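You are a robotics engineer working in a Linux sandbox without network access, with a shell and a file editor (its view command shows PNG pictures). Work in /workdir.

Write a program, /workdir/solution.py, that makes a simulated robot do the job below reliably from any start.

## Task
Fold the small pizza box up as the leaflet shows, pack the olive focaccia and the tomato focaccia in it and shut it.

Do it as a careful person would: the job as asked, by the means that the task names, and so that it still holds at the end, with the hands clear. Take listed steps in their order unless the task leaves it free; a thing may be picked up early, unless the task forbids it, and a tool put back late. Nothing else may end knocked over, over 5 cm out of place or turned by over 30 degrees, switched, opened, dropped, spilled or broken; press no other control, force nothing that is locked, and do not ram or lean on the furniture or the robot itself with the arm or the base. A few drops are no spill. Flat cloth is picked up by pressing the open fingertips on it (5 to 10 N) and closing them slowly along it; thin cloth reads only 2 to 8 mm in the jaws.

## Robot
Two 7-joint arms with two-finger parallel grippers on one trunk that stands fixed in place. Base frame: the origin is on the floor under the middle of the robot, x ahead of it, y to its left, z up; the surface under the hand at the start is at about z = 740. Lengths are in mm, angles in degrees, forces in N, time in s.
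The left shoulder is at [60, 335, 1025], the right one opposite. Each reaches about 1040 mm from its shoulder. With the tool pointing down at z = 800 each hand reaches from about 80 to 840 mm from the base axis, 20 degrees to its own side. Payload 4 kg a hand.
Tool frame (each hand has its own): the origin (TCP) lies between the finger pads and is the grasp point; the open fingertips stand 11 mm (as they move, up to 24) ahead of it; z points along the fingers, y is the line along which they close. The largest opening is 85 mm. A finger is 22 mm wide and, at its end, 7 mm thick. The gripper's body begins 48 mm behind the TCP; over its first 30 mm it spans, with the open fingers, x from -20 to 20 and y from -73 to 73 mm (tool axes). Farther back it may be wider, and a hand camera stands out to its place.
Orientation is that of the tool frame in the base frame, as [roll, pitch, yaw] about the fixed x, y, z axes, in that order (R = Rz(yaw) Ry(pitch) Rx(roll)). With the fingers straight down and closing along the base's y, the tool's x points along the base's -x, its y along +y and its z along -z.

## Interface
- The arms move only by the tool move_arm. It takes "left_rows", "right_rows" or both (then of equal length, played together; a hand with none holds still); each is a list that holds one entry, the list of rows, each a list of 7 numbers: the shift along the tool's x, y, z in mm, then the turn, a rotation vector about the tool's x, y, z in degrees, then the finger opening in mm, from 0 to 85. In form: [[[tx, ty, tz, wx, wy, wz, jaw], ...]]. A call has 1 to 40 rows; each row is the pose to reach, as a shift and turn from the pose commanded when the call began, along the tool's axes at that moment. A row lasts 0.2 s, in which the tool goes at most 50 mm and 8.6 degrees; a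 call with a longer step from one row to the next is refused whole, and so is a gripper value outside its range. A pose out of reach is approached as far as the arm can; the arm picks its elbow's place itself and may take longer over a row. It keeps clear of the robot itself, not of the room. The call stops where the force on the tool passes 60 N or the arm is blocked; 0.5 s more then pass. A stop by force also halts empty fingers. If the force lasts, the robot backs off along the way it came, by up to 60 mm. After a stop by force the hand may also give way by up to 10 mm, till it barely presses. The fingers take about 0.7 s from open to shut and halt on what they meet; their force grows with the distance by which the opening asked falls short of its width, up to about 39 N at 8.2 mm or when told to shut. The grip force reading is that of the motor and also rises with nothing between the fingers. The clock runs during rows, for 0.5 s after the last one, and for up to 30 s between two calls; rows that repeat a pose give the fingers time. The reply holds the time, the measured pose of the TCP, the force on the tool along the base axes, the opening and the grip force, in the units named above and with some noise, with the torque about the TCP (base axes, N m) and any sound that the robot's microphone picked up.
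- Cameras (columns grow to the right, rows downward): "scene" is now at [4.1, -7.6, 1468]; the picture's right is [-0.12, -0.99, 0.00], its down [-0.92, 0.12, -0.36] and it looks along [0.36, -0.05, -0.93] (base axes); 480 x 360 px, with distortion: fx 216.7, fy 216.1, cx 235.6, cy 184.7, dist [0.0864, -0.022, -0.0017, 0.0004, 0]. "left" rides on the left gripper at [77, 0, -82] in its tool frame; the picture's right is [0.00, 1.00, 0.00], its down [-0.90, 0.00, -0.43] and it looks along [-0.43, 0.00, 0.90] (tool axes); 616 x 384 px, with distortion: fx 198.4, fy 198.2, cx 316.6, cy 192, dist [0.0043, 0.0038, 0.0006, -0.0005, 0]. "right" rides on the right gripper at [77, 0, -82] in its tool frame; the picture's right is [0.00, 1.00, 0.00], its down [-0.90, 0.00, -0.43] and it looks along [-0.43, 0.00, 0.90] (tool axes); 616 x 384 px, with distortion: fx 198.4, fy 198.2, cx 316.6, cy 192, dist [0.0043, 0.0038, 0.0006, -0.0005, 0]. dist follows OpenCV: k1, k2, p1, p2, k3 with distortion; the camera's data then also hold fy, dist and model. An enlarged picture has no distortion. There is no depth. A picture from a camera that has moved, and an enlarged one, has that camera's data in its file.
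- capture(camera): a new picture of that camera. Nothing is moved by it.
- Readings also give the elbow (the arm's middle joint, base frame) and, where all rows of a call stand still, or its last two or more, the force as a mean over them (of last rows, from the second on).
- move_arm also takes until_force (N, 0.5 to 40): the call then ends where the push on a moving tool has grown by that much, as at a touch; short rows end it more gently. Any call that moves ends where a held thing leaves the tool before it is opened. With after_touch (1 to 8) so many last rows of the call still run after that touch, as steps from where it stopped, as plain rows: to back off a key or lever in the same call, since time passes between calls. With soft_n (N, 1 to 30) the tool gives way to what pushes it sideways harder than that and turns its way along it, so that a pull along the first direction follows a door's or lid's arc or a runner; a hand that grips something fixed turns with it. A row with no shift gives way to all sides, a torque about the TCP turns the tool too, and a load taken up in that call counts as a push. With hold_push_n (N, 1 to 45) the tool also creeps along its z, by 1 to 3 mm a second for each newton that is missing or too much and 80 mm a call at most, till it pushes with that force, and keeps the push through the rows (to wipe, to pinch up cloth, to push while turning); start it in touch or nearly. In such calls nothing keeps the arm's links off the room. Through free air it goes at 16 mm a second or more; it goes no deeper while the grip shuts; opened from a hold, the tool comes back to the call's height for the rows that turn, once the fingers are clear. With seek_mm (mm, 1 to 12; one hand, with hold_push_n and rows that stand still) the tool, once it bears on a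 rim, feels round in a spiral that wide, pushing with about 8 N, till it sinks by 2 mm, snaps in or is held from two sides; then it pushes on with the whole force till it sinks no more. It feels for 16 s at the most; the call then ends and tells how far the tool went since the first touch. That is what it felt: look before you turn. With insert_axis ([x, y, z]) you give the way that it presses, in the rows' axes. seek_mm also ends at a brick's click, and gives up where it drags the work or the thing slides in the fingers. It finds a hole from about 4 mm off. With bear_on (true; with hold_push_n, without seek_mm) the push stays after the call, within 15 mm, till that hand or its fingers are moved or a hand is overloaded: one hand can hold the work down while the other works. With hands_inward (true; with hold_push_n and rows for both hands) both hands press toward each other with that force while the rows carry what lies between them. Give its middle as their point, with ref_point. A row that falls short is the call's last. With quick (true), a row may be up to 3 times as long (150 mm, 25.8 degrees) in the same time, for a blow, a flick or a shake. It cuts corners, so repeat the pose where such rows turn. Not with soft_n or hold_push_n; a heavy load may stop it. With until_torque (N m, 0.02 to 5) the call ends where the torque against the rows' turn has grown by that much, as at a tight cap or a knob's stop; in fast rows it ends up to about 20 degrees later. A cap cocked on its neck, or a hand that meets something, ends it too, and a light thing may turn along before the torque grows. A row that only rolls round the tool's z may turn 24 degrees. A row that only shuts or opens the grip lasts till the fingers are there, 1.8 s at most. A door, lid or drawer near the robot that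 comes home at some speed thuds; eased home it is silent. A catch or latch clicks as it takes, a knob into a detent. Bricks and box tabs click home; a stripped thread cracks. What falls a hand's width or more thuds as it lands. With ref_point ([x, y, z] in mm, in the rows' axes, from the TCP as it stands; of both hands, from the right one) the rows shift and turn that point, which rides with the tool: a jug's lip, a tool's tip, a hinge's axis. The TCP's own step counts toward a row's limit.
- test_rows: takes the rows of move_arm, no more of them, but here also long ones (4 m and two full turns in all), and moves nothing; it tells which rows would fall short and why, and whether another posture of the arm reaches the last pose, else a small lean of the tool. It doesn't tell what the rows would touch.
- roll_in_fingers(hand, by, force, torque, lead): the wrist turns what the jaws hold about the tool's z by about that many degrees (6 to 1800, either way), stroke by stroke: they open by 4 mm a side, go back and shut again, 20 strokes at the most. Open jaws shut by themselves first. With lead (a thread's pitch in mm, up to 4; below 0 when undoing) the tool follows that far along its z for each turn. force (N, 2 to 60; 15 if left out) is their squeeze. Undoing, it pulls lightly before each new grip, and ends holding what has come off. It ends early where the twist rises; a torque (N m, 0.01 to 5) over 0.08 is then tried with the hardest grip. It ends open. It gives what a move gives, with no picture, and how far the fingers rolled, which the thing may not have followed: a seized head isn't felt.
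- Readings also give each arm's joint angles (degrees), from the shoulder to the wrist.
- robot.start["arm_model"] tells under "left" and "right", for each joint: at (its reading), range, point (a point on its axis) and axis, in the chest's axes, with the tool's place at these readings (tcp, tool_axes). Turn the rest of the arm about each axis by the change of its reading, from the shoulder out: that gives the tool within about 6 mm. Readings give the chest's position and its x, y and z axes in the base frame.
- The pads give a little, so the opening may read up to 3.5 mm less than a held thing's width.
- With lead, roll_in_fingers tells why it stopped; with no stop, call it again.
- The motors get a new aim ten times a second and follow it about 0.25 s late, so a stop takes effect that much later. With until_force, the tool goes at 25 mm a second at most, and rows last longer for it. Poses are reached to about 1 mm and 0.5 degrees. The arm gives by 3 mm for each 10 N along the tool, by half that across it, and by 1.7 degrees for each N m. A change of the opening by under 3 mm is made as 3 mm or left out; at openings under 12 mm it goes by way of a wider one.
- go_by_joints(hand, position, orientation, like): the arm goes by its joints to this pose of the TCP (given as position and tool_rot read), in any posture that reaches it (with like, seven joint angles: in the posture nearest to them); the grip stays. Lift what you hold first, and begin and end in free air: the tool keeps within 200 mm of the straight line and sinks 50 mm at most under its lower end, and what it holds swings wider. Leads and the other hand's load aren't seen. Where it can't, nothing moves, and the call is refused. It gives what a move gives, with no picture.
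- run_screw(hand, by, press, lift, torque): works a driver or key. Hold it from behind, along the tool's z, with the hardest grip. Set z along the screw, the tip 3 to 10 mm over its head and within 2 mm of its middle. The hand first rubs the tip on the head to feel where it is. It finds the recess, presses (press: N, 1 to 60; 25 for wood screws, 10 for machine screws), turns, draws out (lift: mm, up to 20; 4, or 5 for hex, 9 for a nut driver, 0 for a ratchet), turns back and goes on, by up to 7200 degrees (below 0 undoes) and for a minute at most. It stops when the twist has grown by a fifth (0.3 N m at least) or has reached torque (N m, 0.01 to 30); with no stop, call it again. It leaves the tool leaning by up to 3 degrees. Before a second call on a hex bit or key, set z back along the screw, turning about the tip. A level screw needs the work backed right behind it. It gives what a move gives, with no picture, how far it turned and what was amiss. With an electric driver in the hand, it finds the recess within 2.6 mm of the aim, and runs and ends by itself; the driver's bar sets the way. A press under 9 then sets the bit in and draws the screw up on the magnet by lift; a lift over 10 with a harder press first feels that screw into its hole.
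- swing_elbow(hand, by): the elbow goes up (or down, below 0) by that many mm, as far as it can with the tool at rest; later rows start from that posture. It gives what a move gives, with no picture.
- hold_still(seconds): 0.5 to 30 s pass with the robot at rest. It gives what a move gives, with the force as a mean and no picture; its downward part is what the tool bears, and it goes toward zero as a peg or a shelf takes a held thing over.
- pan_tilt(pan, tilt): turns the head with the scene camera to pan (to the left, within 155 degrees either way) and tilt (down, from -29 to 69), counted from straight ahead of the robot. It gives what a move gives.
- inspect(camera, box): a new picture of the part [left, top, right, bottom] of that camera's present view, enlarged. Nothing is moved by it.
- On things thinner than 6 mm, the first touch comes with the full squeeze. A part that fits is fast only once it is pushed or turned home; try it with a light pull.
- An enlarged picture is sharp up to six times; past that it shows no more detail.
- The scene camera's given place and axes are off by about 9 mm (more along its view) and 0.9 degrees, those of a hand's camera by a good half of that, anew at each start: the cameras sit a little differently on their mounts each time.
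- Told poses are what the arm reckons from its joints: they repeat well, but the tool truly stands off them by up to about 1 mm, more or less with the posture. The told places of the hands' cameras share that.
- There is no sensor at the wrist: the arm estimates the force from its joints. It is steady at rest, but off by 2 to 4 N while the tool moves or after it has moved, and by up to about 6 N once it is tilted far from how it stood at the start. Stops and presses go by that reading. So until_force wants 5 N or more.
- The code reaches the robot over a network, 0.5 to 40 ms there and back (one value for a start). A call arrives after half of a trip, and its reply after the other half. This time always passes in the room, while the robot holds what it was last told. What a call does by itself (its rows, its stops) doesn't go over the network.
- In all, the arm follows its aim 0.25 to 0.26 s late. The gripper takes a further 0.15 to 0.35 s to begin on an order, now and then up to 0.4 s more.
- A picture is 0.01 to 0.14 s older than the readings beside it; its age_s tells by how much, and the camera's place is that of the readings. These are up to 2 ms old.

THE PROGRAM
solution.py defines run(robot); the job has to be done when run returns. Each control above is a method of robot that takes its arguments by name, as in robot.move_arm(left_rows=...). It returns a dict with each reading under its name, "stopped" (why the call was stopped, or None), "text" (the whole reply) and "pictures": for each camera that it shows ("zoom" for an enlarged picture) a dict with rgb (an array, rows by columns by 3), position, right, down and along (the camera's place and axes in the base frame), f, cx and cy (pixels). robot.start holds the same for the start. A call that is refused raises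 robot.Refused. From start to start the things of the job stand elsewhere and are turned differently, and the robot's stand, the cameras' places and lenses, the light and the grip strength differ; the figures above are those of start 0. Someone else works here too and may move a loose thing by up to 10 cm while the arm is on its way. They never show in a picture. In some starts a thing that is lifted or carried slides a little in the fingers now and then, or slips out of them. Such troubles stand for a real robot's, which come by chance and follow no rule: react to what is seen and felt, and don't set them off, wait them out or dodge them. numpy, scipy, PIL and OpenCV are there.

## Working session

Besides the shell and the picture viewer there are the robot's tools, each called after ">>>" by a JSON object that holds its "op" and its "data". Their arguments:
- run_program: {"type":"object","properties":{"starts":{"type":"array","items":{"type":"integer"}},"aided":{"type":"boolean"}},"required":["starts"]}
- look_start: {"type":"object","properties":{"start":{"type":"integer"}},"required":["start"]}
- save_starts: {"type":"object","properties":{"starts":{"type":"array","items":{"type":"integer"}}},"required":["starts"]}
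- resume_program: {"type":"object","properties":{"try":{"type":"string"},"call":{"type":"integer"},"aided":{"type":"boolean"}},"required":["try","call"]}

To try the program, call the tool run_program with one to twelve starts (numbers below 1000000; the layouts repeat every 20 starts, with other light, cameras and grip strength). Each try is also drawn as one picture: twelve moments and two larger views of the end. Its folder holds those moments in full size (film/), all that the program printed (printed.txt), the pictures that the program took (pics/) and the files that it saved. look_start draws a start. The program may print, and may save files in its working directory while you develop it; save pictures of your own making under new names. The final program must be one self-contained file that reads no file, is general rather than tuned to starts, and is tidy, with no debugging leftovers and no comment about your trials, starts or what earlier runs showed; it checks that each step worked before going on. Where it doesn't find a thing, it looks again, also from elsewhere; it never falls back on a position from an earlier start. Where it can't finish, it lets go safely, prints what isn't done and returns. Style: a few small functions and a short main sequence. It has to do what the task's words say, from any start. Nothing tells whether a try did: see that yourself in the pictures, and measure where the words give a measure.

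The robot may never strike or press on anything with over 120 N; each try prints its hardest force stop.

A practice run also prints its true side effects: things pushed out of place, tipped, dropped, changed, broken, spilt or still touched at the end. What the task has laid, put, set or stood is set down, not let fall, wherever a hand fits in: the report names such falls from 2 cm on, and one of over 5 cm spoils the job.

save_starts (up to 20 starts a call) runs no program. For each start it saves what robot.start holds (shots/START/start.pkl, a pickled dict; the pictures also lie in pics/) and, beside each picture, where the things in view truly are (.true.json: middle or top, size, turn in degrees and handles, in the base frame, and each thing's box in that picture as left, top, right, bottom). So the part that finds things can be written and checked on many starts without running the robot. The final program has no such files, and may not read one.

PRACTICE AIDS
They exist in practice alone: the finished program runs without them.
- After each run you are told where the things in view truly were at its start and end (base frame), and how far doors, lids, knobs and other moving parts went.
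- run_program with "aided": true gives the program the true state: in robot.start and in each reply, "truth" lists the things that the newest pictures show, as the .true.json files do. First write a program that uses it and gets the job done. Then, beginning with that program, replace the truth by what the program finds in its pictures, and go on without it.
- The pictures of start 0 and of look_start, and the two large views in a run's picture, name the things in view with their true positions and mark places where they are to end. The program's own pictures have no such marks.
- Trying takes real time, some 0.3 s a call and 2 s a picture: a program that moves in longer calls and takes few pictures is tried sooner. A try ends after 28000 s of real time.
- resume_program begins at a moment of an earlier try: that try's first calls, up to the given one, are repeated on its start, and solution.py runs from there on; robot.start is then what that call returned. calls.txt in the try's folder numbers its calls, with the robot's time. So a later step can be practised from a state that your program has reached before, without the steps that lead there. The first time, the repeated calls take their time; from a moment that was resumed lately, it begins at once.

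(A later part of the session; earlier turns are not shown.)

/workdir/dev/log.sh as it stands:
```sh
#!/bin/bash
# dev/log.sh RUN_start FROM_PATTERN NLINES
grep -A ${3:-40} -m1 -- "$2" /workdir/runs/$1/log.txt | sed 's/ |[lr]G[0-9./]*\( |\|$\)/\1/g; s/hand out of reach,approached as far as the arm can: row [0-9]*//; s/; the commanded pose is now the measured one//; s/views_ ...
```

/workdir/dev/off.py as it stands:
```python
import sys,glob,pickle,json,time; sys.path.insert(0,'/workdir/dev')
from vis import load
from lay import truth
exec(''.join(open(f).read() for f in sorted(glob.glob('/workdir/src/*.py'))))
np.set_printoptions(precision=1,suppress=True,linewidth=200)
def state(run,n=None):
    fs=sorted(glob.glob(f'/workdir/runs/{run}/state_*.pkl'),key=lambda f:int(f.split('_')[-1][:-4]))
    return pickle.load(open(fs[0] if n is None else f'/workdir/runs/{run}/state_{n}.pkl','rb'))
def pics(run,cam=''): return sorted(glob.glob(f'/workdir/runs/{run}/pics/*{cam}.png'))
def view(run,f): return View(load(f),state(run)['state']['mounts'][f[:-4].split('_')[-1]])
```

```bash
cd /workdir && cat dev/kin.py; cat dev/t3.py; cat dev/x1.py; cat dev/vis.py; cat dev/mont.py; for s in 0 13 6; do echo "=== $s"; dev/log.sh 047_start$s "## shut" 22 200; done
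```

```text
import pickle,numpy as np
from scipy.optimize import least_squares
from scipy.spatial.transform import Rotation as Rot
_s=pickle.load(open('/workdir/shots/8/start.pkl','rb'))
CH=np.array([0,0,1024.6])
def fk(h,q,m=None):
    m=m or _s['arm_model'][h]
    T=np.eye(4); pts=[]
    for i in range(7):
        p=np.array(m['point'][i]); a=np.array(m['axis'][i]); a=a/np.linalg.norm(a)
        pts.append(T[:3,:3]@p+T[:3,3]+CH)
        R=Rot.from_rotvec(a*np.radians(q[i]-m['at'][i])).as_matrix()
        S=np.eye(4); S[:3,:3]=R; S[:3,3]=p-R@p; T=T@S
    E=np.eye(4); E[:3,:3]=np.array(m['tool_axes']).T; E[:3,3]=m['tcp']
    T=T@E; T[:3,3]+=CH
    return T,np.array(pts)
SH={'left':np.array([60,335,1025.]),'right':np.array([60,-335,1025.])}
def un(v): return v/np.linalg.norm(v)
def swiv(h,T,el):
    a=un(T[:3,3]-310*T[:3,2]-SH[h]); e=el-SH[h]
    out=un(np.cross([0,0,1],a))*(1 if h=='left' else -1)
    return np.degrees(np.arctan2(e@out,e@un(np.array([0,0,1])-a*a[2])))
def ik(h,T,sw,q0):
    def r(q):
        F,p=fk(h,q)
        return np.r_[F[:3,3]-T[:3,3],5*Rot.from_matrix(F[:3,:3].T@T[:3,:3]).as_rotvec(degrees=True),3*(swiv(h,F,p[3])-sw)]
    f=least_squares(r,q0); return f.x,f.cost
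exec(open('/workdir/dev/off.py').read())
np.set_printoptions(precision=0)
for n in map(int,sys.argv[1:]) if sys.argv[1:] else range(20):
    s=pickle.load(open(f'/workdir/shots/{n}/start.pkl','rb')); d=truth(n); t0=time.time()
    V={c:View(p) for c,p in s['pictures'].items()}
    t=d['small pizza box']; B=planar(*t['centre'][:2],t['yaw'],TABLE)
    B,k=fit_box(list(V.values()),B,{},(),[[v] for v in V.values()])
    edge=find_table_edge(V['scene'])
    L=find_leaflet(V['left'],edge)
    if L is None: L=find_leaflet(V['scene'],edge)
    R=Room(V['scene'],edge,L,slabs(B,{}))
    w=({},*side_work()); g=R.best_place(B,*w); m=R.margins(g[None],*w)[:,0]; out=f'{n} {place_of(B)}->{g} {m.min():.0f}#{m.argmin()}'
    b=B; k=0; worst=99
    while np.abs(change_to(b,g)).max()>1 and k<16:
        p=R.next_place(b,{},g); worst=min(worst,R.clearance(carried(np.linspace(p-change_to(b,p),p,10)[1:],footprint({}))).min()); b=planar(*p,TABLE); k+=1; out+=f" {p}" if sys.argv[1:] else ""
    F={'left side':90,'right side':90,'front wall':90,'wall top':90,'inner wall':90,**{f'{a} {e} ear':90 for a in HANDS for e in ('front','back')}}
    w=(F,*lid_work()); g=R.best_place(b,*w); m=R.margins(g[None],*w)[:,0]
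    print(out,f'strokes {k} {worst:.0f} tray {g} {m.min():.0f}#{m.argmin()}',f'{time.time()-t0:.0f}s')
def main(job):
    job.look()
    fold(job, {'inner wall': (90, 60)}, curl_front)
    fold(job, {'front wall': (90, 80), 'left side': (90, 0), 'right side': (90, 0)}, fold_front)
import json, numpy as np, cv2
from PIL import Image
def load(f):
    p=json.load(open(f[:-4]+'.json')); p={k:(np.array(v) if isinstance(v,list) else v) for k,v in p.items()}
    p['rgb']=np.array(Image.open(f).convert('RGB')); return p
def project(p,P):
    d=np.asarray(P,float)-p['position']; z=d@p['along']; x=d@p['right']/z; y=d@p['down']/z
    if p.get('dist') is not None:
        k1,k2,p1,p2,k3=p['dist']; r=x*x+y*y; g=1+k1*r+k2*r*r+k3*r**3
        x,y=x*g+2*p1*x*y+p2*(r+2*x*x), y*g+p1*(r+2*y*y)+2*p2*x*y
    return np.stack([p['cx']+p['f']*x,p['cy']+p.get('fy',p['f'])*y],-1)
def rect(p,c,yaw,xr,yr,s,z=743):
    X,Y=np.meshgrid(np.arange(xr[0],xr[1],1/s),np.arange(yr[1],yr[0],-1/s)); a=np.radians(yaw)
    P=np.stack([c[0]+X*np.cos(a)-Y*np.sin(a),c[1]+X*np.sin(a)+Y*np.cos(a),np.full_like(X,z)],-1)
    uv=project(p,P).astype(np.float32)
    return cv2.remap(p['rgb'],uv[...,0],uv[...,1],cv2.INTER_CUBIC)
import sys,glob
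from PIL import Image, ImageDraw
# usage: mont.py run pattern cols [scale] [first] [last]
run=sorted(glob.glob(f'/workdir/runs/{int(sys.argv[1]):03d}_*'))[0] if sys.argv[1].isdigit() else sorted(glob.glob('/workdir/runs/*'))[int(sys.argv[1][1:] or 1)*-1]
fs=sorted(glob.glob(f'{run}/pics/*{sys.argv[2]}*.png')) if sys.argv[2]!='film' else sorted(glob.glob(f'{run}/film/*.png'))
cols=int(sys.argv[3]); sc=float(sys.argv[4]) if len(sys.argv)>4 else 1
a=int(sys.argv[5]) if len(sys.argv)>5 else 0; e=int(sys.argv[6]) if len(sys.argv)>6 else None
fs=fs[a:e]
ims=[Image.open(f) for f in fs]
ims=[i.resize((int(i.width*sc),int(i.height*sc)),Image.LANCZOS) for i in ims]
w=max(i.width for i in ims); h=max(i.height for i in ims)
W=Image.new('RGB',(w*cols,h*((len(ims)+cols-1)//cols)))
for k,(i,f) in enumerate(zip(ims,fs)):
    W.paste(i,((k%cols)*w,(k//cols)*h)); d=ImageDraw.Draw(W); d.rectangle([(k%cols)*w,(k//cols)*h,(k%cols)*w+70,(k//cols)*h+12],fill='black'); d.text(((k%cols)*w+2,(k//cols)*h),f.split('/')[-1][:-4],fill='yellow')
W.save('/tmp/m.png'); print(run,len(ims),W.size)
=== 0
339 ## shut ()
341 hold_down:643  E[11,50]
343 press:287 BW=39 olive=(381,158,753,91) box=(382,123,742,-89) |rF[-1,0,16]
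344 press:290 tomat=(380,92,753,91) |rF[0,2,20]
345 press:290  |rF[0,2,20]
346 lower_lid:1035  |rF[0,2,20]
347 lower_lid:1036 BW=88 L=12 LF=47 olive=(380,158,753,91) tomat=(379,92,753,91) |rF[0,2,21]
348 lower_lid:1038 BW=91 L=23 tomat=(379,91,753,91) |lF[3,0,0] |rF[0,2,20]
349 lower_lid:1038 L=35 tomat=(379,91,753,90) |lF[3,0,1] |rF[0,2,21]
350 lower_lid:1038 L=45 box=(382,122,742,-89) |rF[-1,1,21]
351 lower_lid:1038 L=53 |rF[0,1,21]
352 lower_lid:1041 L=65 box=(381,123,742,-89) tomat=(379,92,753,91) |lF[5,0,0] |rF[0,1,21]
353 lower_lid:1043 L=64 LF=39 olive=(378,158,752,91) box=(379,123,741,-89) tomat=(377,91,752,91) TEXT right  (row 5: joint 4 at its end ; short by 17.0 mm and 0.0 degrees)
PRINT shut: right  (row 5: joint 4 at its end ; short by 17.0 mm and 0.0 degrees)
354 let_go:278 LF=20 olive=(377,159,752,90) box=(378,124,741,-90) tomat=(376,92,752,90)
355 let_go:278 BW=78 L=48 LF=21 olive=(370,159,752,91) box=(371,123,741,-89) tomat=(369,92,752,90)
356 look:623 BW=46 L=33 LF=23 olive=(370,160,752,91) box=(370,125,741,-89) tomat=(369,94,752,91) E[43,32]
357 look:623  E[56,30]
359 spread:221  E[49,45]
361 == look t=642 box=[368.8,124.4,-88.8] err=[0.5,-1.2,0.2] IW=90/97 WT=90/82 LF=40/23 BW=2/46 L=72/33 share=0.58
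=== 13
329 ## shut ()
331 hold_down:643  E[10,52] |rF[1,-4,0]
332 hold_down:643  E[5,43]
333 press:287 olive=(379,130,753,-89) box=(382,99,742,-89) |rF[0,-4,17]
334 press:290 tomat=(381,64,753,-89) |rF[2,-4,21]
335 press:290  |rF[2,-4,21]
336 lower_lid:1035  |rF[1,-4,20]
337 lower_lid:1036 BW=87 L=14 LF=48 olive=(379,130,753,-89,1) box=(382,99,742,-89,1) tomat=(380,64,753,-89,1) |rF[1,-4,21]
338 lower_lid:1038 BW=91 L=24 olive=(379,130,753,-89) box=(382,99,742,-89) tomat=(380,64,753,-89) |lF[2,2,3] |rF[1,-4,20]
339 lower_lid:1038 L=34 olive=(379,130,753,-89,1) box=(382,99,742,-89,1) tomat=(380,64,753,-89,1) |rF[2,-5,21]
340 lower_lid:1038 L=45 |rF[2,-4,20]
341 lower_lid:1038 L=53 olive=(379,130,753,-89) box=(382,99,742,-89) tomat=(380,64,753,-89) |rF[2,-4,21]
342 lower_lid:1041 L=65 olive=(378,130,754,-89,1) RBE=95 box=(382,99,743,-89,1) tomat=(380,64,754,-89,1) |lF[3,2,1] |rF[2,-3,21]
343 lower_lid:1043 L=64 LF=43 olive=(375,130,752,-89) box=(378,99,741,-89) tomat=(376,64,752,-89) |lF[-1,3,2] TEXT right  (row 4: joint 4 at its end ; short by 9.0 mm and 0.0 degrees)
PRINT shut: right  (row 4: joint 4 at its end ; short by 9.0 mm and 0.0 degrees)
344 let_go:278 LF=4 olive=(374,130,752,-89) RBE=94 box=(377,99,741,-89) tomat=(376,65,752,-89) E[12,54] |lF[0,4,2]
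345 let_go:278 BW=77 L=47 LF=5 olive=(361,130,752,-89) box=(363,99,741,-89) tomat=(362,65,752,-89)
346 look:623 BW=46 L=32 LF=7 olive=(359,132,752,-88) box=(363,101,741,-88) tomat=(362,66,752,-88) E[42,37] |rF[0,-3,0]
347 look:623  E[52,35] |lF[0,3,1]
349 spread:221  E[51,46] |rF[-1,-3,1]
352 look:623 BW=38 L=28 E[12,14] |rF[-1,-3,2]
=== 6
314 ## shut ()
316 hold_down:643  E[4,30]
318 press:287 olive=(364,252,753,-89) |rF[-1,-2,13]
319 press:290  |rF[-2,-4,21]
320 press:290  |rF[-2,-4,21]
321 lower_lid:1035  |rF[-2,-4,21]
322 lower_lid:1036 BW=90 L=10 LF=48 box=(366,216,742,-90) tomat=(365,186,753,-89) |rF[-2,-4,21]
323 lower_lid:1038 BW=91 L=23 |lF[1,4,0] |rF[-2,-4,21]
324 lower_lid:1038 L=34 |rF[-2,-4,21]
325 lower_lid:1038 L=45 |lF[-1,3,2] |rF[-2,-4,21]
326 lower_lid:1038 L=53 |rF[-2,-4,21]
327 lower_lid:1041 L=64 box=(366,217,742,-90) |lF[2,3,-1] |rF[-2,-4,21]
328 lower_lid:1043 LF=43 olive=(362,252,752,-89) box=(363,216,741,-89) tomat=(363,186,752,-89) WT=92 E[2,11]
329 tuck_flap:1054  E[2,27]
330 tuck_flap:1055 BW=87 L=66 LF=109 |lF[1,2,4] |rF[-4,2,-2]
331 tuck_flap:1057 BW=88 L=71 LF=111 |lF[0,3,5]
332 tuck_flap:1057 L=75 LF=110 |lF[2,3,3] |rF[-2,0,-3]
333 tuck_flap:1057 L=80 LF=104 |lF[2,3,4] |rF[-2,-1,-3]
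334 tuck_flap:1057 BW=87 LBE=91 L=85 LF=95 RBE=91 |lF[2,2,5] |rF[-4,0,-3]
335 tuck_flap:1057 BW=88 LBE=89 L=92 LF=87 olive=(358,252,752,-89) RBE=89 box=(360,216,741,-89) tomat=(360,186,752,-89) TEXT stopped in row 2 (left hand): the held thing left the tool
336 tuck_flap:1057 L=93 LF=86
```

```bash
cd /workdir && for s in 0 16 13; do echo "=== $s"; dev/log.sh 047_start$s "## fold_front" 64 150 | grep -E "double_front|lock_front|press|PRINT|==" | sed 's/olive=([^)]*)//; s/tomat=([^)]*)//; s/box=([^)]*)//' | head -36; done
```

```text
=== 0
126 press:287  |lF[-1,1,21]
127 press:290  |lF[1,1,34]
128 press:290  |lF[1,1,34]
133 double_front:820 FW=87 IW=81 |lF[2,2,34] |rF[-3,-1,-1]
134 double_front:820 FW=84 IW=91 LFE=88 RFE=88 WT=4 |lF[2,2,34] |rF[0,0,5]
135 double_front:820 FW=87 IW=110 LFE=89 LS=83 RFE=89 RS=83  WT=6 |lF[0,0,3] TEXT stopped in row 3 (right hand): the held thing l
136 double_front:820 FW=88 IW=116 LS=84 RS=84 E[19,37] |lF[2,2,36] |rF[4,0,3]
137 double_front:820 FW=90 IW=128 LFE=90 LS=86 RFE=90 RS=86 WT=12 E[19,45] |lF[2,2,36] |rF[1,0,5]
138 double_front:827 IW=127 LS=87 RS=87  WT=25 E[19,55] |lF[2,2,36] |rF[4,2,4]
139 double_front:827  WT=34 |lF[1,1,36] |rF[9,3,0]
140 double_front:827 FW=91 IW=125  WT=50 |lF[0,2,37] |rF[5,2,-1]
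141 double_front:827 IW=122 LS=88 RS=88  WT=57 |lF[0,2,36] |rF[4,-1,-1]
142 double_front:827  WT=58 E[19,45] |lF[0,1,36] |rG9.1/29
143 double_front:827 FW=90 IW=121 WT=57 |lF[0,2,36] |rF[5,-2,-1]
144 double_front:827 WT=59 |lF[0,1,37] |rG9.1/28
145 lock_front:839 IW=120 |lF[0,1,37] |rF[-2,-3,10]
146 lock_front:840  |rG9.1/29 TEXT stopped in row 3 (left hand): the held thing left the tool
147 lock_front:840  |rF[-2,-2,7]
148 lock_front:841  WT=60 E[36,44] |rF[-2,-3,9]
149 press:287  |lF[0,-1,22] |rF[-1,-2,8]
150 press:290 IW=117 WT=63 |lF[2,-5,54] |rF[-1,-1,7]
151 press:290 IW=116 WT=64 |lF[1,0,29] |rF[-1,-2,8]
152 lock_front:843 IW=107  WT=70 |lF[1,0,28]
153 lock_front:844 FW=51 IW=82 LFE=85 LS=87 RFE=85 RS=87  WT=36 |lF[-1,-1,-3]
158 == look t=287 box=[440.3,137.9,-83.0] err=[0.2,1.3,0.0] LFE=90/85 LBE=78/73 RFE=90/85 RBE=78/72 IW=90/82 WT=90/36 FW=32/51 share=0.92
160 press:287  |lF[1,0,20]
161 press:290  |lF[3,2,35]
162 press:290  |lF[3,2,35]
167 double_front:820 FW=87 LFE=89 RFE=89 |lF[3,2,35] |rG44.5/2
168 double_front:820 FW=80 LFE=88 RFE=88 |lF[3,2,35]
169 double_front:820 FW=83 IW=90 LFE=89 LS=87 RFE=89 RS=87 WT=38 E[20,38] |lF[3,2,35] |rF[2,-1,3]
170 double_front:820 FW=86 IW=101 LS=89 RS=89 WT=43 E[20,47] |lF[3,2,35] |rG31.7/1
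171 double_front:827 FW=89 IW=111 LFE=90 RFE=90 WT=49 E[20,56] |lF[3,2,35] |rG32.0/1
172 double_front:827 FW=90 IW=123 |lF[3,2,35] |rF[4,0,-3]
173 double_front:827 BW=1 FW=91 IW=121  WT=58 |lF[3,2,36] |rF[3,1,-1]
174 double_front:827  WT=59 |lF[3,2,35] |rF[0,-3,-2]
=== 16
134 press:287  |lF[-1,-2,21]
135 press:290  |lF[1,-2,35]
136 press:290  |lF[1,-2,35]
141 double_front:820 LFE=92 LS=81 RFE=91 RS=82 WT=70 |lF[2,-2,35] |rF[-1,2,4]
142 double_front:820 FW=77 IW=10 LFE=90 LS=86 RFE=88 RS=86 WT=83 |lF[2,-2,35] |rF[0,0,7]
143 double_front:820 FW=78 IW=12 LFE=89 LS=90 RFE=89 RS=90 WT=94 |lF[2,-2,34] |rF[0,-1,14]
144 double_front:820 FW=79 IW=24 WT=88 E[13,51] |lF[2,-2,34] |rF[2,-4,25]
145 double_front:827 FW=88 IW=56 LFE=90 RFE=90 WT=96 E[13,59] |lF[1,-2,35] |rF[10,5,9]
146 double_front:827 FW=89 IW=62 WT=97 |lF[1,-2,35] |rF[12,4,8]
147 double_front:827  |lF[1,-2,35] |rF[16,3,7]
148 double_front:827 FW=88 IW=57 WT=96 |lF[1,-2,35] |rF[15,3,9]
149 double_front:827 IW=52  E[13,50] |lF[1,-2,36] |rF[14,2,10]
150 double_front:827 IW=48 |lF[1,-2,36] |rF[14,-2,14]
151 double_front:827 IW=53 WT=97 |lF[1,-2,36] |rF[11,-1,14]
152 double_front:827 FW=89 IW=62 E[13,60] |lF[1,-2,36] |rF[7,1,8]
153 double_front:827  |lF[1,-2,36] |rF[13,3,6]
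154 double_front:827 IW=63 |lF[0,-2,36] |rF[16,3,6]
155 double_front:827 WT=96 |lF[0,-2,36] |rF[11,1,5]
156 double_front:827  E[13,49] |lF[0,-2,36] |rF[10,3,7]
157 double_front:827 IW=62 |lF[0,-2,36] |rF[10,0,8]
158 double_front:827 IW=63 |lF[0,-2,36] |rF[8,-2,11]
159 double_front:827 WT=97 E[13,60] |lF[0,-2,36] |rF[6,-1,10]
160 double_front:827 WT=96 |lF[0,-2,36] |rF[10,1,5]
161 double_front:827  |lF[0,-2,36] |rF[12,-1,7]
162 double_front:827  |lF[0,-2,36] |rF[10,1,7]
163 double_front:827 IW=61 E[13,49] |lF[0,-2,36] |rF[10,1,6]
164 double_front:827  |lF[0,-2,36] |rF[11,0,7]
165 double_front:827 IW=63 |lF[0,-2,36] |rF[6,-3,10]
PRINT fold_front: the inner wall does not close on the ears
172 == look t=322 box=[436.2,296.9,-100.0] err=[0.3,-0.7,-0.0] LFE=90/83 RFE=90/84 IW=90/36 WT=90/74 share=0.86
174 press:287  |lF[-1,-1,20]
175 press:290  |lF[1,-1,35]
176 press:290  |lF[1,-1,35]
181 double_front:820 FW=87 LFE=91 LS=86 RFE=91  |lF[1,-1,35]
182 double_front:820 FW=80 LFE=88 RFE=88 WT=69 |lF[1,-1,35]
183 double_front:820 FW=84 IW=53 LFE=89 LS=89 RFE=89 RS=89 WT=73 |lF[1,-1,34] |rF[4,1,2]
=== 13
150 press:287  |lF[-2,1,16]
151 press:290  |lF[1,2,30]
152 press:290  |lF[1,3,35]
157 double_front:820 FW=85 IW=78 LFE=88 LS=77  |lF[1,3,35] |rG44.4/1
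158 double_front:820 FW=84 IW=88 LS=78 RS=78 WT=5 |lF[2,3,35] |rF[2,-5,9]
159 double_front:820 FW=88 IW=97 LFE=92 LS=80 RFE=92 RS=80 WT=4 E[31,31] |lF[1,3,35] |rF[4,-5,18]
160 double_front:820 FW=89 IW=122 LFE=90 LS=85 RFE=90 RS=85 WT=9 E[31,39] |lF[-1,2,4] |rF[1,-1,5] TEXT stopped in row 3 (right hand): the held thing l
161 double_front:820 FW=90 IW=126 LS=86 RS=86 WT=13 |lF[1,4,37] |rF[3,-2,6]
162 double_front:827 IW=127 LS=87 RS=87 WT=27 E[31,51] |lF[0,4,37] |rF[6,1,3]
163 double_front:827 IW=126  WT=34 |lF[-1,3,38] |rF[12,4,1]
164 double_front:827 FW=91 IW=125  WT=49 |lF[-2,3,39] |rF[7,1,1]
165 double_front:827 IW=122 LS=88 RS=88 WT=57 |lF[-2,3,39] |rF[5,0,1]
166 double_front:827 IW=121  WT=58 E[31,38] |lF[-2,3,38] |rG9.2/25
167 double_front:827 FW=90 |lF[-2,3,38] |rF[4,-4,1]
168 double_front:827 WT=59 |lF[-2,3,38] |rG9.2/25
169 lock_front:839 IW=120 |lF[-1,2,37] |rF[-2,-4,10]
170 lock_front:840  WT=60 |lF[-2,1,4] |rF[-3,-3,1] |rG9.2/25 TEXT stopped in row 3 (left hand): the held thing left the tool
171 lock_front:840  |rF[-5,-5,9]
172 lock_front:841  E[42,39] |rF[-4,-5,8]
173 press:287  |lF[1,3,17] |rF[-4,-5,8]
174 press:290 IW=117 WT=63 |lF[0,2,48] |rF[-3,-4,6]
175 press:290 IW=114 WT=65 |lF[1,1,36] |rF[-3,-4,7]
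176 lock_front:843 IW=96 LS=89 RS=89 WT=84 |lF[2,-1,32] TEXT heard: click,click
177 lock_front:844  WT=82
182 == look t=332 box=[510.9,80.3,-93.6] err=[0.7,-0.1,0.4] LBE=78/72 IW=90/96 WT=90/82 FW=86/90 share=1.01
192 == look t=346 box=[389.0,103.9,-89.7] err=[0.1,-0.0,0.3] LBE=78/72 IW=90/98 WT=90/81 share=0.79
195 press:287  |rF[-1,-3,14]
196 press:290  |rF[-4,-7,29]
197 press:290  |rF[-5,-8,34]
212 == look t=386 box=[387.9,103.5,-89.9] err=[-0.5,-0.1,0.1] LBE=78/72 IW=90/98 WT=90/81 share=0.77
```

```bash
cd /workdir && ls runs/047_start6 | head -40; ls runs/047_start6/pics | head -12; cat runs/047_start6/pics/$(ls runs/047_start6/pics | grep json | sed -n 8p) | head -c 700; echo; python3 dev/t3.py
```

```text
calls.txt
film
film.png
log.txt
pics
printed.txt
solution.py
state_115.pkl
state_133.pkl
state_15.pkl
state_167.pkl
state_177.pkl
state_197.pkl
state_217.pkl
state_235.pkl
state_24.pkl
state_256.pkl
state_273.pkl
state_293.pkl
state_313.pkl
state_346.pkl
state_377.pkl
state_408.pkl
state_439.pkl
state_44.pkl
state_64.pkl
state_81.pkl
state_98.pkl
000_left.json
000_left.png
000_right.json
000_right.png
000_scene.json
000_scene.png
006_scene.json
006_scene.png
011_left.json
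011_left.png
012_right.json
012_right.png
{"position": [496.0, 188.3, 1069.7], "right": [1.0, -0.0027, 0.0019], "down": [-0.0027, -0.9999, 0.0118], "along": [0.0019, -0.0118, -0.9999], "f": 198.4, "cx": 316.6, "cy": 192.0, "fy": 198.2, "dist": [0.0043, 0.0038, 0.0006, -0.0005, 0], "model": "radial", "age_s": 0.09}
0 [ 489.  166. -106.]->[ 500  104 -102] 25#18 strokes 1 28 tray [388 112 -90] 32#8 1s
1 [501. 127. -94.]->[ 532   88 -102] 11#18 strokes 1 21 tray [412  56 -78] 17#1 1s
2 [375. 155. -54.]->[444 144 -90] 31#0 strokes 2 26 tray [396 144 -90] 34#8 1s
3 [372. 198.  -9.]->[444 192 -90] 31#0 strokes 8 12 tray [396 144 -90] 33#18 2s
4 [424. 147.  -4.]->[492 120 -94] 24#0 strokes 4 22 tray [396 136 -90] 30#8 2s
5 [477. 104. -86.]->[484 120 -90] 25#18 strokes 1 38 tray [396 136 -90] 28#18 1s
6 [ 435.  309. -108.]->[420 264 -90] 5#18 strokes 1 36 tray [364 232 -90] 31#0 1s
7 [406. 212. -69.]->[436 232 -90] 29#1 strokes 2 -0 tray [404 184 -90] 25#34 2s
8 [516. 170. -92.]->[500 168 -90] 27#18 strokes 1 53 tray [404 168 -90] 29#8 1s
9 [505. 229. -94.]->[ 508  232 -102] 2#1 strokes 2 20 tray [ 412  264 -102] 17#34 1s
10 [ 485.  188. -127.]->[500 128 -90] 30#0 strokes 1 30 tray [388 104 -90] 28#8 1s
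11 [511. 204. -79.]->[492 160 -90] 28#18 strokes 1 22 tray [404 168 -90] 29#8 1s
12 [ 528.  175. -107.]->[540 112 -90] 30#1 strokes 1 58 tray [412  96 -78] 19#1 1s
13 [440. 175.  20.]->[540  72 -94] 27#0 strokes 6 22 tray [388 104 -90] 28#8 2s
14 [ 481.  203. -117.]->[484 176 -90] 30#1 strokes 1 30 tray [396 136 -90] 30#8 1s
15 [ 505.   73. -122.]->[564  16 -90] 26#18 strokes 1 35 tray [380  72 -90] 23#8 1s
16 [490. 310. -87.]->[ 436  296 -102] 12#42 strokes 3 -3 tray [356 296 -98] 23#18 1s
17 [545. 178. -91.]->[492 168 -86] 27#18 strokes 1 40 tray [396 160 -90] 29#18 1s
18 [ 398.  230. -137.]->[452 200 -90] 34#1 strokes 2 35 tray [404 168 -90] 29#8 1s
19 [535. 210. -89.]->[516 152 -90] 28#52 strokes 1 34 tray [404 168 -90] 29#8 1s
```

```bash
cd /workdir && grep -A 45 -m1 "## fold_front" runs/047_start16/log.txt | grep -E "^1(3[7-9]|4|5[0-6])" | sed 's/olive=([^)]*)//; s/tomat=([^)]*)//' | cut -c1-150; echo; grep -A 60 -m1 "172 == look" runs/047_start16/log.txt | grep -E "^(18|19)" | sed 's/olive=([^)]*)//; s/tomat=([^)]*)//' | cut -c1-150; for s in 15 7 6; do echo "== $s";  grep -A 60 -m1 "## fold_front" runs/047_start$s/log.txt | grep -E "double_front|lock_front|press" | sed 's/olive=([^)]*)//; s/tomat=([^)]*)//; s/box=([^)]*)//; s/|lF[^ ]* //' | sed -n 4,24p | cut -c1-110; done
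```

```text
137 raise_front:805  |lF[1,-2,35] |lG54.5/11
138 raise_front:806 WT=80 |lF[1,-2,35] |lG54.5/11
139 raise_front:808 FW=36 RFE=74 WT=83 |lF[2,-2,34] |lG54.5/11 |rF[-4,0,1]
140 raise_front:808 FW=80 IW=5 LFE=107 LS=78 RFE=105 RS=79 WT=79 |lF[2,-2,34] |lG54.5/11 |rF[-4,0,6] |rG86.7/2
141 double_front:820 LFE=92 LS=81 RFE=91 RS=82 WT=70 |lF[2,-2,35] |lG54.5/12 |rF[-1,2,4]
142 double_front:820 FW=77 IW=10 LFE=90 LS=86 RFE=88 RS=86 WT=83 |lF[2,-2,35] |lG54.5/11 |rF[0,0,7] |rG42.0/2
143 double_front:820 FW=78 IW=12 LFE=89 LS=90 RFE=89 RS=90 WT=94 |lF[2,-2,34] |lG54.5/11 |rF[0,-1,14] |rG36.5/3
144 double_front:820 FW=79 IW=24 WT=88 E[13,51] |lF[2,-2,34] |lG54.5/11 |rF[2,-4,25] |rG36.5/6
145 double_front:827 FW=88 IW=56 LFE=90 RFE=90 WT=96 E[13,59] |lF[1,-2,35] |lG54.8/12 |rF[10,5,9]
146 double_front:827 FW=89 IW=62 WT=97 |lF[1,-2,35] |lG54.8/11 |rF[12,4,8] |rG34.5/8
147 double_front:827  |lF[1,-2,35] |lG54.8/11 |rF[16,3,7] |rG34.5/8
148 double_front:827 FW=88 IW=57 WT=96 |lF[1,-2,35] |lG54.8/12 |rF[15,3,9] |rG34.5/8
149 double_front:827 IW=52 box=(438,297,741,-100) E[13,50] |lF[1,-2,36] |lG54.8/12 |rF[14,2,10] |rG34.5/8
150 double_front:827 IW=48 |lF[1,-2,36] |lG54.8/12 |rF[14,-2,14] |rG34.5/8
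151 double_front:827 IW=53 WT=97 |lF[1,-2,36] |lG54.8/12 |rF[11,-1,14] |rG34.5/8
152 double_front:827 FW=89 IW=62 E[13,60] |lF[1,-2,36] |lG54.8/12 |rF[7,1,8] |rG38.3/4
153 double_front:827  |lF[1,-2,36] |lG54.8/12 |rF[13,3,6] |rG38.0/3
154 double_front:827 IW=63 |lF[0,-2,36] |lG54.8/12 |rF[16,3,6] |rG37.7/2
155 double_front:827 WT=96 |lF[0,-2,36] |lG54.8/12 |rF[11,1,5] |rG37.1/5
156 double_front:827  E[13,49] |lF[0,-2,36] |lG54.8/12 |rF[10,3,7] |rG35.1/5

180 raise_front:808 FW=90 IW=34 LFE=95 LS=85 RFE=95 WT=65 |lF[1,-1,35] |lG53.9/13
181 double_front:820 FW=87 LFE=91 LS=86 RFE=91 box=(438,297,741,-100) |lF[1,-1,35] |lG53.9/11
182 double_front:820 FW=80 LFE=88 RFE=88 WT=69 |lF[1,-1,35] |lG53.6/12
183 double_front:820 FW=84 IW=53 LFE=89 LS=89 RFE=89 RS=89 WT=73 |lF[1,-1,34] |lG53.6/12 |rF[4,1,2]
184 double_front:820 FW=88 IW=56 RS=90 WT=87 E[11,57] |lF[1,-1,35] |lG53.6/11 |rF[3,0,2] |rG32.5/2
185 double_front:827 FW=89 IW=63 LFE=90 LS=90 RFE=90 WT=96 E[11,66] |lF[1,-1,35] |lG53.6/11 |rF[3,0,5] |rG33.6/3
186 double_front:827 FW=90 IW=88 LS=89 box=(437,297,741,-100) WT=78 |lF[1,-1,35] |lG53.9/11 |rF[6,0,3] |rG27.3/14
187 double_front:827 IW=102 |lF[1,-1,35] |lG53.9/11 |rF[4,-1,6] |rG16.8/14
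188 double_front:827 IW=101 WT=79 |lF[1,-1,35] |lG53.6/11 |rF[2,-1,3] |rG11.9/23
189 double_front:827 IW=100 WT=80 E[11,56] |lF[1,-1,35] |lG53.9/12 |rF[3,0,5] |rG9.3/18 TEXT heard: click,click
190 double_front:827 IW=99 |lF[1,-1,35] |lG53.9/11 |rF[4,-3,5] |rG11.6/23
191 double_front:827 WT=82 |lF[1,-1,35] |lG53.6/12 |rF[2,-1,5] |rG9.3/18
192 lock_front:839  |lF[1,-1,34] |lG53.6/12 |rF[1,-5,13] |rG9.6/18
193 lock_front:840 box=(437,298,742,-100) |lF[1,-2,-3] |rG9.6/18 TEXT stopped in row 3 (left hand): the held thing left the tool; the commanded pose i
194 lock_front:840 box=(437,299,742,-100) |lF[1,-2,-3] |rF[-1,-1,11] |rG9.6/18
195 lock_front:841  E[25,56] |rF[-1,-4,12] |rG9.6/18
196 press:287 IW=98 |lF[1,0,10] |rF[-1,-3,11] |rG9.6/19
197 press:290 IW=90 WT=90 |lF[4,0,50] |rF[0,-1,10] |rG9.6/18
198 press:290 WT=91 |lF[3,0,37] |rF[0,-1,10] |rG9.6/18
199 lock_front:843 FW=89 IW=87 WT=92 |lF[2,0,38]
== 15
142 double_front:820 FW=85 IW=77 LFE=88 LS=77 RFE=88 RS=80 |lG54.4/10
143 double_front:820 FW=83 IW=88 LS=78 WT=5 |lG54.4/10 |rF[1,1,8] |rG40.3/2
144 double_front:820 FW=86 IW=104 LFE=90 LS=82 RFE=89 RS=81 WT=4 E[35,29] |lG54.4/10 |rF[5,-2,15] |rG37.6/11
145 double_front:820 FW=90 IW=125 LS=86 RFE=90 RS=86 WT=10 E[35,39] TEXT stopped in row 3 (right hand): the he
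146 double_front:820 IW=128 WT=15 |lG54.0/11 |rF[3,-1,6] |rG32.0/2
147 double_front:827 IW=127 LS=87 RS=87 WT=28 E[34,50] |lG54.0/11 |rF[6,2,4] |rG32.4/3
148 double_front:827 IW=126  WT=33 |lG54.0/11 |rF[11,4,2] |rG30.4/15
149 double_front:827  WT=34 |lG54.0/11 |rF[14,4,1] |rG29.5/21
150 double_front:827 FW=91 IW=123 LS=88 RS=88  WT=56 |lG54.0/11 |rG12.1/23
151 double_front:827 BW=1 FW=90 IW=121  WT=59 E[34,38] |lG54.0/10 |rF[-3,-2,-1] |rG9.2/18
152 double_front:827 BW=0 IW=120  WT=58 |lG54.0/11 |rF[1,-3,-4] |rG11.2/21
153 double_front:827  WT=59 |lG54.0/10 |rG9.2/18
154 lock_front:839  |lG54.0/11 |rF[-4,-4,3] |rG9.2/17
155 lock_front:840  WT=60 |rG9.2/18 TEXT stopped in row 3 (left hand): the held thing left the tool; the comma
156 lock_front:840  |rF[0,1,7] |rG9.2/17
157 lock_front:841  E[43,37] |rF[0,0,8] |rG9.2/18
158 press:287  |rF[1,1,7] |rG9.2/18
159 press:290 IW=102 LS=89 RS=89 WT=79 |rF[3,2,3] |rG9.2/18
160 press:290 IW=100 WT=80 |rF[3,2,3] |rG9.2/17 TEXT heard: click,click
161 lock_front:843 IW=91 WT=89 |lF[2,0,40]
162 lock_front:844 FW=89  WT=88
== 7
131 double_front:820 FW=88 IW=76 LS=75 RS=77 |lG54.4/13 |rG45.1/1
132 double_front:820 IW=83 LFE=95 LS=77 RS=78 WT=4 |lG54.4/12 |rF[1,2,10] |rG40.8/4
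133 double_front:820 FW=91 IW=93 LFE=99 LS=80 RFE=92 RS=79 WT=6 |lG54.4/12 |rF[3,-2,17] |rG35.2/6
134 double_front:820 FW=90 IW=103 LFE=90 LS=83 RFE=90 RS=81  WT=10 E[12,47] |rF[-2,0,3] |rG33.1/2 TEXT stopped
135 double_front:820 IW=111 RS=83 WT=18 |lG54.4/14 |rF[1,-3,16] |rG33.6/5
136 double_front:827 IW=115 LFE=91 LS=85 RFE=91 RS=85 WT=28 E[13,60] |lG55.9/15 |rF[2,-4,28] |rG41.2/17
137 double_front:827 IW=122 LFE=90 LS=87 RFE=90 RS=87 WT=45 |rG24.0/4 TEXT stopped in row 3 (right hand): the 
138 double_front:827 IW=123 WT=47 |lG55.2/13 |rF[2,0,3] |rG23.2/2
139 double_front:827 FW=91 IW=122 LS=88 RS=88 WT=58 |lG54.0/14 |rG17.6/14
140 double_front:827 IW=121 WT=59 |lG54.0/14 |rG12.4/21
141 double_front:827 FW=90 IW=120 E[13,48] |lG54.0/14 |rG9.2/25
142 double_front:827 WT=58 |lG54.0/14 |rF[3,1,2] |rG11.2/26
143 double_front:827 WT=59 |lG54.0/14 |rF[1,1,4] |rG9.2/24
144 lock_front:839 WT=60 |lG54.0/14 |rF[-1,-2,14] |rG9.2/24
145 lock_front:840  |rF[0,1,3] |rG9.2/25 TEXT stopped in row 3 (left hand): the held thing left the tool; the 
146 lock_front:840  |rF[-2,-3,14] |rG9.2/24
147 lock_front:841  E[29,48] |rF[-3,-3,14] |rG9.2/24
148 press:287 BW=-1 IW=119 |rF[-2,-2,13] |rG9.2/25
149 press:290 IW=97 LS=89 RS=89  WT=84 |rF[-2,-1,9] |rG9.2/25 TEXT heard: click,click
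150 press:290 IW=96 WT=85 |rF[-2,-2,10] |rG9.2/25
151 lock_front:843 BW=-2 IW=92  WT=89 |lF[5,-4,31]
== 6
142 double_front:820 FW=87 LFE=100 LS=80 RFE=94 WT=62 |lG53.2/13
143 double_front:820 FW=82 IW=14 LFE=92 LS=87 RFE=89 RS=87 WT=84 |lG53.2/12
144 double_front:820 IW=23 LFE=89 LS=90 RS=90 WT=89 |rF[-1,0,3] |rG34.8/4 TEXT stopped in row 3 (right hand): 
145 double_front:820 FW=83 IW=29 WT=86 |lG52.8/14 |rF[0,-3,9] |rG34.5/2
146 double_front:820 FW=88 IW=42 LFE=90 RFE=90 WT=97 E[13,48] |lG52.8/14 |rF[2,-1,3]
147 double_front:827 FW=89 IW=61 E[13,57] |lG52.8/14 |rF[0,-1,8] |rG34.1/6
148 double_front:827 FW=90 IW=95 LS=89 WT=74 |lG52.8/15 |rF[4,-2,7] |rG24.4/14
149 double_front:827 IW=108 WT=72 |lG52.8/14 |rF[2,-1,8] |rG16.4/27
150 double_front:827 IW=106 WT=74 |lG52.8/15 |rF[0,-1,6] |rG12.0/33
151 double_front:827 WT=75 E[13,47] |lG52.8/14 |rF[1,0,5] |rG9.2/33
152 double_front:827 IW=105 |lG52.8/15 |rF[2,-2,10] |rG10.8/35
153 double_front:827 IW=101 WT=79 |lG52.8/14 |rF[0,-1,8] |rG9.2/34
154 lock_front:839 WT=80 |lG52.8/15 |rF[0,-4,17] |rG9.2/34
155 lock_front:840 IW=100  |rG9.2/33 TEXT heard: click,click / stopped in row 3 (left hand): the held thing le
156 lock_front:840  |rF[-1,-5,14] |rG9.2/33
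157 lock_front:841  E[26,46] |rF[-1,-5,13] |rG9.2/33
158 press:287  |rF[-1,-4,12] |rG9.2/34
159 press:290 IW=90 WT=90 |rF[0,-2,10] |rG9.6/34
160 press:290 WT=91 |rF[0,-1,11] |rG9.6/34
161 lock_front:843 FW=89 IW=88 |lF[3,0,34]
162 lock_front:844 
```

```bash
cd /workdir && for s in 0 6 7 9 13 15 16; do echo "== $s"; awk '/## fold_side/,/## fold_ears/' runs/047_start$s/log.txt | grep -E "crease:7(5[3-9]|6[0-9])|==" | grep -oE "^[0-9]+ (crease:[0-9]+|== look)|(LS|RS|[LR][FB]E)=[-0-9/]+|[lr]F\[[^]]*\]" | tr '\n' ' ' | sed 's/ \([0-9]* crease\)/\n\1/g; s/ \([0-9]* == look\)/\n\1/g' | cut -c1-120 | grep -E "LS=1|RS=1|look|S=[6-9]" | tr '\n' ';' | sed 's/crease://g' | cut -c1-900; echo; done; grep -n "face(min(top, 130))" solution.py
```

```text
== 0
43 755 LBE=-45 LFE=-45 LS=150 lF[0,8,3] rF[-4,-8,35];45 758 LBE=-20 LFE=-20 LS=87 rF[-4,-8,35];52 == look;63 755 RBE=-44 RFE=-44 RS=150 lF[-2,4,38] rF[0,-6,3];64 757 RBE=-41 RFE=-41 RS=149 lF[-2,4,38] rF[1,-6,3];65 758 RBE=-20 RFE=-20 RS=87 lF[-2,4,38];72 == look ;

== 6
35 755 LBE=-36 LFE=-36 LS=148 lF[2,9,5] rF[-4,-10,35];36 757 LBE=-32 LFE=-32 LS=147 lF[2,9,5] rF[-4,-10,35];37 758 LBE=-15 LFE=-15 LS=85 rF[-4,-9,35];44 == look;55 755 RBE=-70 RFE=-70 RS=158 lF[-2,5,38] rF[-2,-8,6];56 757 RBE=-68 RFE=-68 RS=157 lF[-2,5,38] rF[0,-6,5];57 758 RBE=-37 RFE=-36 RS=91 lF[-2,5,38];64 == look ;

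== 7
41 755 LBE=-32 LFE=-32 LS=147 lF[2,5,3] rF[-5,-8,34];42 757 LBE=-27 LFE=-27 LS=145 lF[1,4,2] rF[-5,-8,34];43 758 LBE=-14 LFE=-14 LS=84 rF[-5,-8,34];50 == look;61 755 RBE=-53 RFE=-53 RS=153 lF[-2,2,36] rF[0,-8,5];62 757 RBE=-44 RFE=-44 RS=150 lF[-2,2,36] rF[1,-4,4];63 758 RBE=-24 RFE=-24 RS=87 lF[-2,2,36];70 == look ;

== 9
43 755 LBE=-32 LFE=-32 LS=148 lF[2,7,2] rF[-8,-10,34];44 757 LBE=-28 LFE=-28 LS=146 lF[1,5,2] rF[-8,-10,34];45 758 LBE=-11 LFE=-10 LS=68 rF[-7,-8,33];52 == look;60 755 LBE=-45 LFE=-45 LS=151 lF[2,7,3] rF[-6,-8,34];61 757 LBE=-42 LFE=-42 LS=150 lF[1,5,3] rF[-6,-8,34];62 758 LBE=-21 LFE=-21 LS=88 rF[-6,-8,34];69 == look;80 755 RBE=-66 RFE=-66 RS=157 lF[-2,3,38] rF[-4,-7,6];81 757 RBE=-65 RFE=-65 RS=156 lF[-2,3,38] rF[-4,-6,6];82 758 RBE=-35 RFE=-35 RS=91 lF[-2,3,38];89 == look ;

== 13
67 755 LBE=-29 LFE=-29 LS=146 lF[2,8,5] rF[-5,-10,37];69 758 LBE=-12 LFE=-12 LS=84 rF[-5,-9,37];76 == look;87 755 RBE=-36 RFE=-36 RS=148 lF[-4,5,37] rF[-1,-10,4];88 757 RBE=-31 RFE=-31 RS=147 lF[-4,5,37] rF[-1,-10,3];89 758 RBE=-15 RFE=-15 RS=85 lF[-4,5,37] rF[0,-3,1];96 == look ;

== 15
35 755 LBE=-27 LFE=-27 LS=145 lF[1,6,6] rF[-4,-4,37];36 757 LBE=-24 LFE=-24 LS=144 lF[2,6,5] rF[-4,-4,37];37 758 LBE=-11 LFE=-11 LS=84 rF[-4,-4,36];44 == look;55 755 RBE=-34 RFE=-34 RS=147 lF[-5,4,37] rF[2,-4,5];56 757 RBE=-27 RFE=-27 RS=145 lF[-5,4,37] rF[2,-4,4];57 758 RBE=-13 RFE=-12 RS=70 lF[-2,3,36];64 == look RS=66/70;72 755 RBE=-66 RFE=-67 RS=157 lF[-5,4,35] rF[2,-5,4];74 758 RBE=-36 RFE=-36 RS=92 lF[-5,4,36];81 == look ;

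== 16
51 755 LBE=-27 LFE=-27 LS=145 lF[2,5,2] rF[-4,-9,34];53 758 LBE=-11 LFE=-11 LS=84 rF[-4,-8,34];60 == look;71 755 RBE=-56 RFE=-56 RS=154 lF[-1,5,35] rF[0,-8,6];72 757 RBE=-46 RFE=-46 RS=150 lF[-1,4,34] rF[0,-4,5];73 758 RBE=-25 RFE=-25 RS=87 lF[-1,4,35];80 == look ;

758:    arms.move(hand, [face(min(top, 130)), pad(0, radius, 10), pad(27, radius, 5), pad(28, 75, 5)], step=14)
```

```bash
cd /workdir
grep -h "== look" runs/047_start{15,13,0,6,7,16}/log.txt | awk '{print $1,$6,$NF}' | tr '\n' ' ' | sed 's/err=//g; s/share=//g' | fold -w 220 | head -30; ls runs/047_start15/pics | grep png | tail -32 | tr '\n' ' '
python3 - <<'E'
from PIL import Image
fs=['runs/047_start15/pics/335_left.png','runs/047_start15/pics/336_right.png','runs/047_start6/pics/345_left.png','runs/047_start6/pics/346_right.png']
W=Image.new('RGB',(1232,768))
for k,f in enumerate(fs): W.paste(Image.open(f),((k%2)*616,(k//2)*384))
W.save('/tmp/m.png')
E
```

```text
24 [-1.6,1.3,-0.3] 0.96 44 [-1.4,1.1,-0.3] 0.89 64 [-2.0,0.9,-0.3] 0.80 81 [-1.5,0.7,-0.3] 0.87 98 [-1.4,0.5,-0.3] 0.93 115 [-1.6,0.6,0.4] 0.96 133 [-0.9,0.3,0.3] 0.94 167 [-1.8,0.8,0.2] 0.94 177 [-1.3,1.2,0.2] 0.73 197 
[-1.2,1.3,0.1] 0.72 217 [-1.6,0.5,0.0] 0.70 235 [-1.4,-3.5,0.3] 0.60 256 [-1.3,-0.6,0.3] 0.59 273 [-1.2,0.0,-0.3] 0.50 293 [-1.4,-0.0,-0.4] 0.48 313 [-1.2,0.2,-0.3] 0.48 336 [-1.7,-4.7,-0.0] 0.49 347 [-1.3,1.1,0.3] 0.61 
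369 [-0.7,-11.6,0.2] 0.49 380 [-0.4,-5.5,0.2] 0.59 24 [-0.9,-0.2,-0.4] 0.71 32 [-0.6,0.1,0.0] 0.73 40 [-0.2,-0.4,-0.0] 0.80 48 [0.4,-0.3,-0.3] 0.98 56 [-0.5,-0.3,0.0] 0.97 76 [0.0,-0.6,0.1] 0.87 96 [0.3,-0.2,0.3] 0.87 11
3 [0.4,0.4,0.3] 0.88 130 [-0.3,-0.0,0.2] 0.98 148 [0.5,-0.3,0.2] 1.00 182 [0.7,-0.1,0.4] 1.01 192 [0.1,-0.0,0.3] 0.79 212 [-0.5,-0.1,0.1] 0.77 232 [-0.5,0.1,0.2] 0.76 250 [-0.2,-4.9,-0.6] 0.72 271 [-0.2,-2.4,-0.5] 0.67 2
88 [0.3,-3.4,-0.2] 0.61 308 [0.3,-2.5,-0.3] 0.60 328 [0.3,-2.9,-0.2] 0.62 361 [-19.9,164.3,12.8] 0.29 24 [-0.3,0.6,0.0] 1.00 32 [0.1,0.9,-0.7] 1.00 52 [0.1,0.5,-0.7] 0.98 72 [0.2,0.7,-0.5] 0.90 89 [1.0,1.6,-0.5] 0.94 106
 [0.1,1.3,-0.5] 1.00 124 [0.5,0.6,-0.6] 1.00 158 [0.2,1.3,0.0] 0.92 191 [-0.1,1.0,-0.1] 0.97 201 [0.2,-1.4,-0.1] 0.85 221 [0.7,-1.8,-0.2] 0.87 241 [-0.0,-1.7,-0.0] 0.87 259 [0.5,-1.8,-0.5] 0.97 280 [0.0,-1.6,-0.5] 0.94 2
97 [0.6,-1.5,-0.3] 0.87 317 [0.7,-1.8,-0.4] 0.85 338 [0.5,-1.9,-0.3] 0.85 361 [0.5,-1.2,0.2] 0.58 388 [0.1,27.8,0.2] 0.45 24 [-0.8,0.9,0.0] 0.99 44 [-1.1,0.2,0.1] 0.93 64 [-0.1,0.6,0.4] 0.91 81 [-0.7,0.8,0.5] 0.95 98 [-1
.0,0.8,0.4] 1.00 115 [-0.1,0.9,0.4] 1.00 133 [0.5,0.9,0.6] 0.95 167 [0.8,0.5,-0.0] 1.00 177 [-0.8,-1.1,-0.2] 0.97 197 [-0.2,-1.0,-0.3] 0.96 217 [-0.2,-1.5,-0.0] 0.98 235 [-0.0,-1.3,0.1] 0.97 256 [-0.2,-1.3,0.2] 0.90 273 
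[-0.3,-1.9,0.7] 0.88 293 [-0.5,-1.9,0.7] 0.90 313 [-0.4,-1.8,0.7] 0.91 346 [-0.6,-1.8,0.0] 0.79 377 [-0.5,-1.0,0.0] 0.81 408 [0.3,-1.3,0.2] 0.81 439 [0.3,-1.1,0.3] 0.70 30 [0.1,1.0,-0.1] 0.97 50 [0.2,0.9,0.0] 0.91 70 [0.
5,1.1,0.2] 0.87 87 [1.2,1.5,0.3] 0.91 104 [0.4,1.6,0.3] 0.96 122 [0.2,1.7,0.3] 1.00 157 [0.8,0.5,-0.3] 0.98 173 [0.7,-0.1,-0.1] 0.96 193 [-0.1,0.3,-0.2] 0.97 213 [0.4,-0.4,-0.1] 0.97 231 [0.5,0.1,0.2] 0.95 252 [0.7,-1.2,
0.3] 0.93 269 [0.9,-0.2,0.6] 0.96 290 [1.0,-0.2,0.6] 0.91 310 [1.0,-0.1,0.6] 0.91 342 [0.9,-0.5,-0.3] 0.83 24 [-0.2,-0.5,-0.1] 0.97 32 [-0.8,-1.0,0.1] 0.97 40 [-0.8,-1.4,0.3] 0.96 60 [-0.8,-1.3,0.4] 0.89 80 [-0.7,-0.9,-0
.4] 0.86 97 [-0.5,-1.0,-0.3] 0.90 114 [-0.9,-1.3,-0.3] 0.95 132 [-1.0,-1.2,-0.2] 1.00 172 [0.3,-0.7,-0.0] 0.86 205 [-0.2,-1.3,-0.1] 0.99 215 [-0.7,-1.4,-0.1] 0.98 235 [-0.5,-1.7,-0.0] 0.99 255 [-0.3,-1.8,-0.1] 0.98 273 [
-0.5,-1.0,-0.3] 0.99 295 [-0.2,-2.1,-0.1] 0.95 312 [-0.6,-1.5,0.4] 0.91 332 [-0.5,-1.5,0.4] 0.93 352 [-0.7,-1.6,0.4] 0.92 376 [-0.3,-1.0,-0.0] 0.56 394 [0.4,8.2,-0.0] 0.56 231_right.png 252_left.png 253_right.png 272_left.png 273_right.png 294_left.png 295_right.png 313_left.png 314_right.png 315_right.png 316_scene.png 318_right.png 320_right.png 325_right.png 334_left.png 335_right.png 336_right.png 337_scene.png 339_right.png 341_right.png 346_right.png 354_left.png 355_right.png 356_right.png 379_left.png 380_right.png 390_left.png 391_right.png 413_left.png 414_right.png 425_left.png 426_right.png Traceback (most recent call last):
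  File "<stdin>", line 4, in <module>
    fp = builtins.open(filename, "rb")
FileNotFoundError: [Errno 2] No such file or directory: 'runs/047_start15/pics/335_left.png'
```

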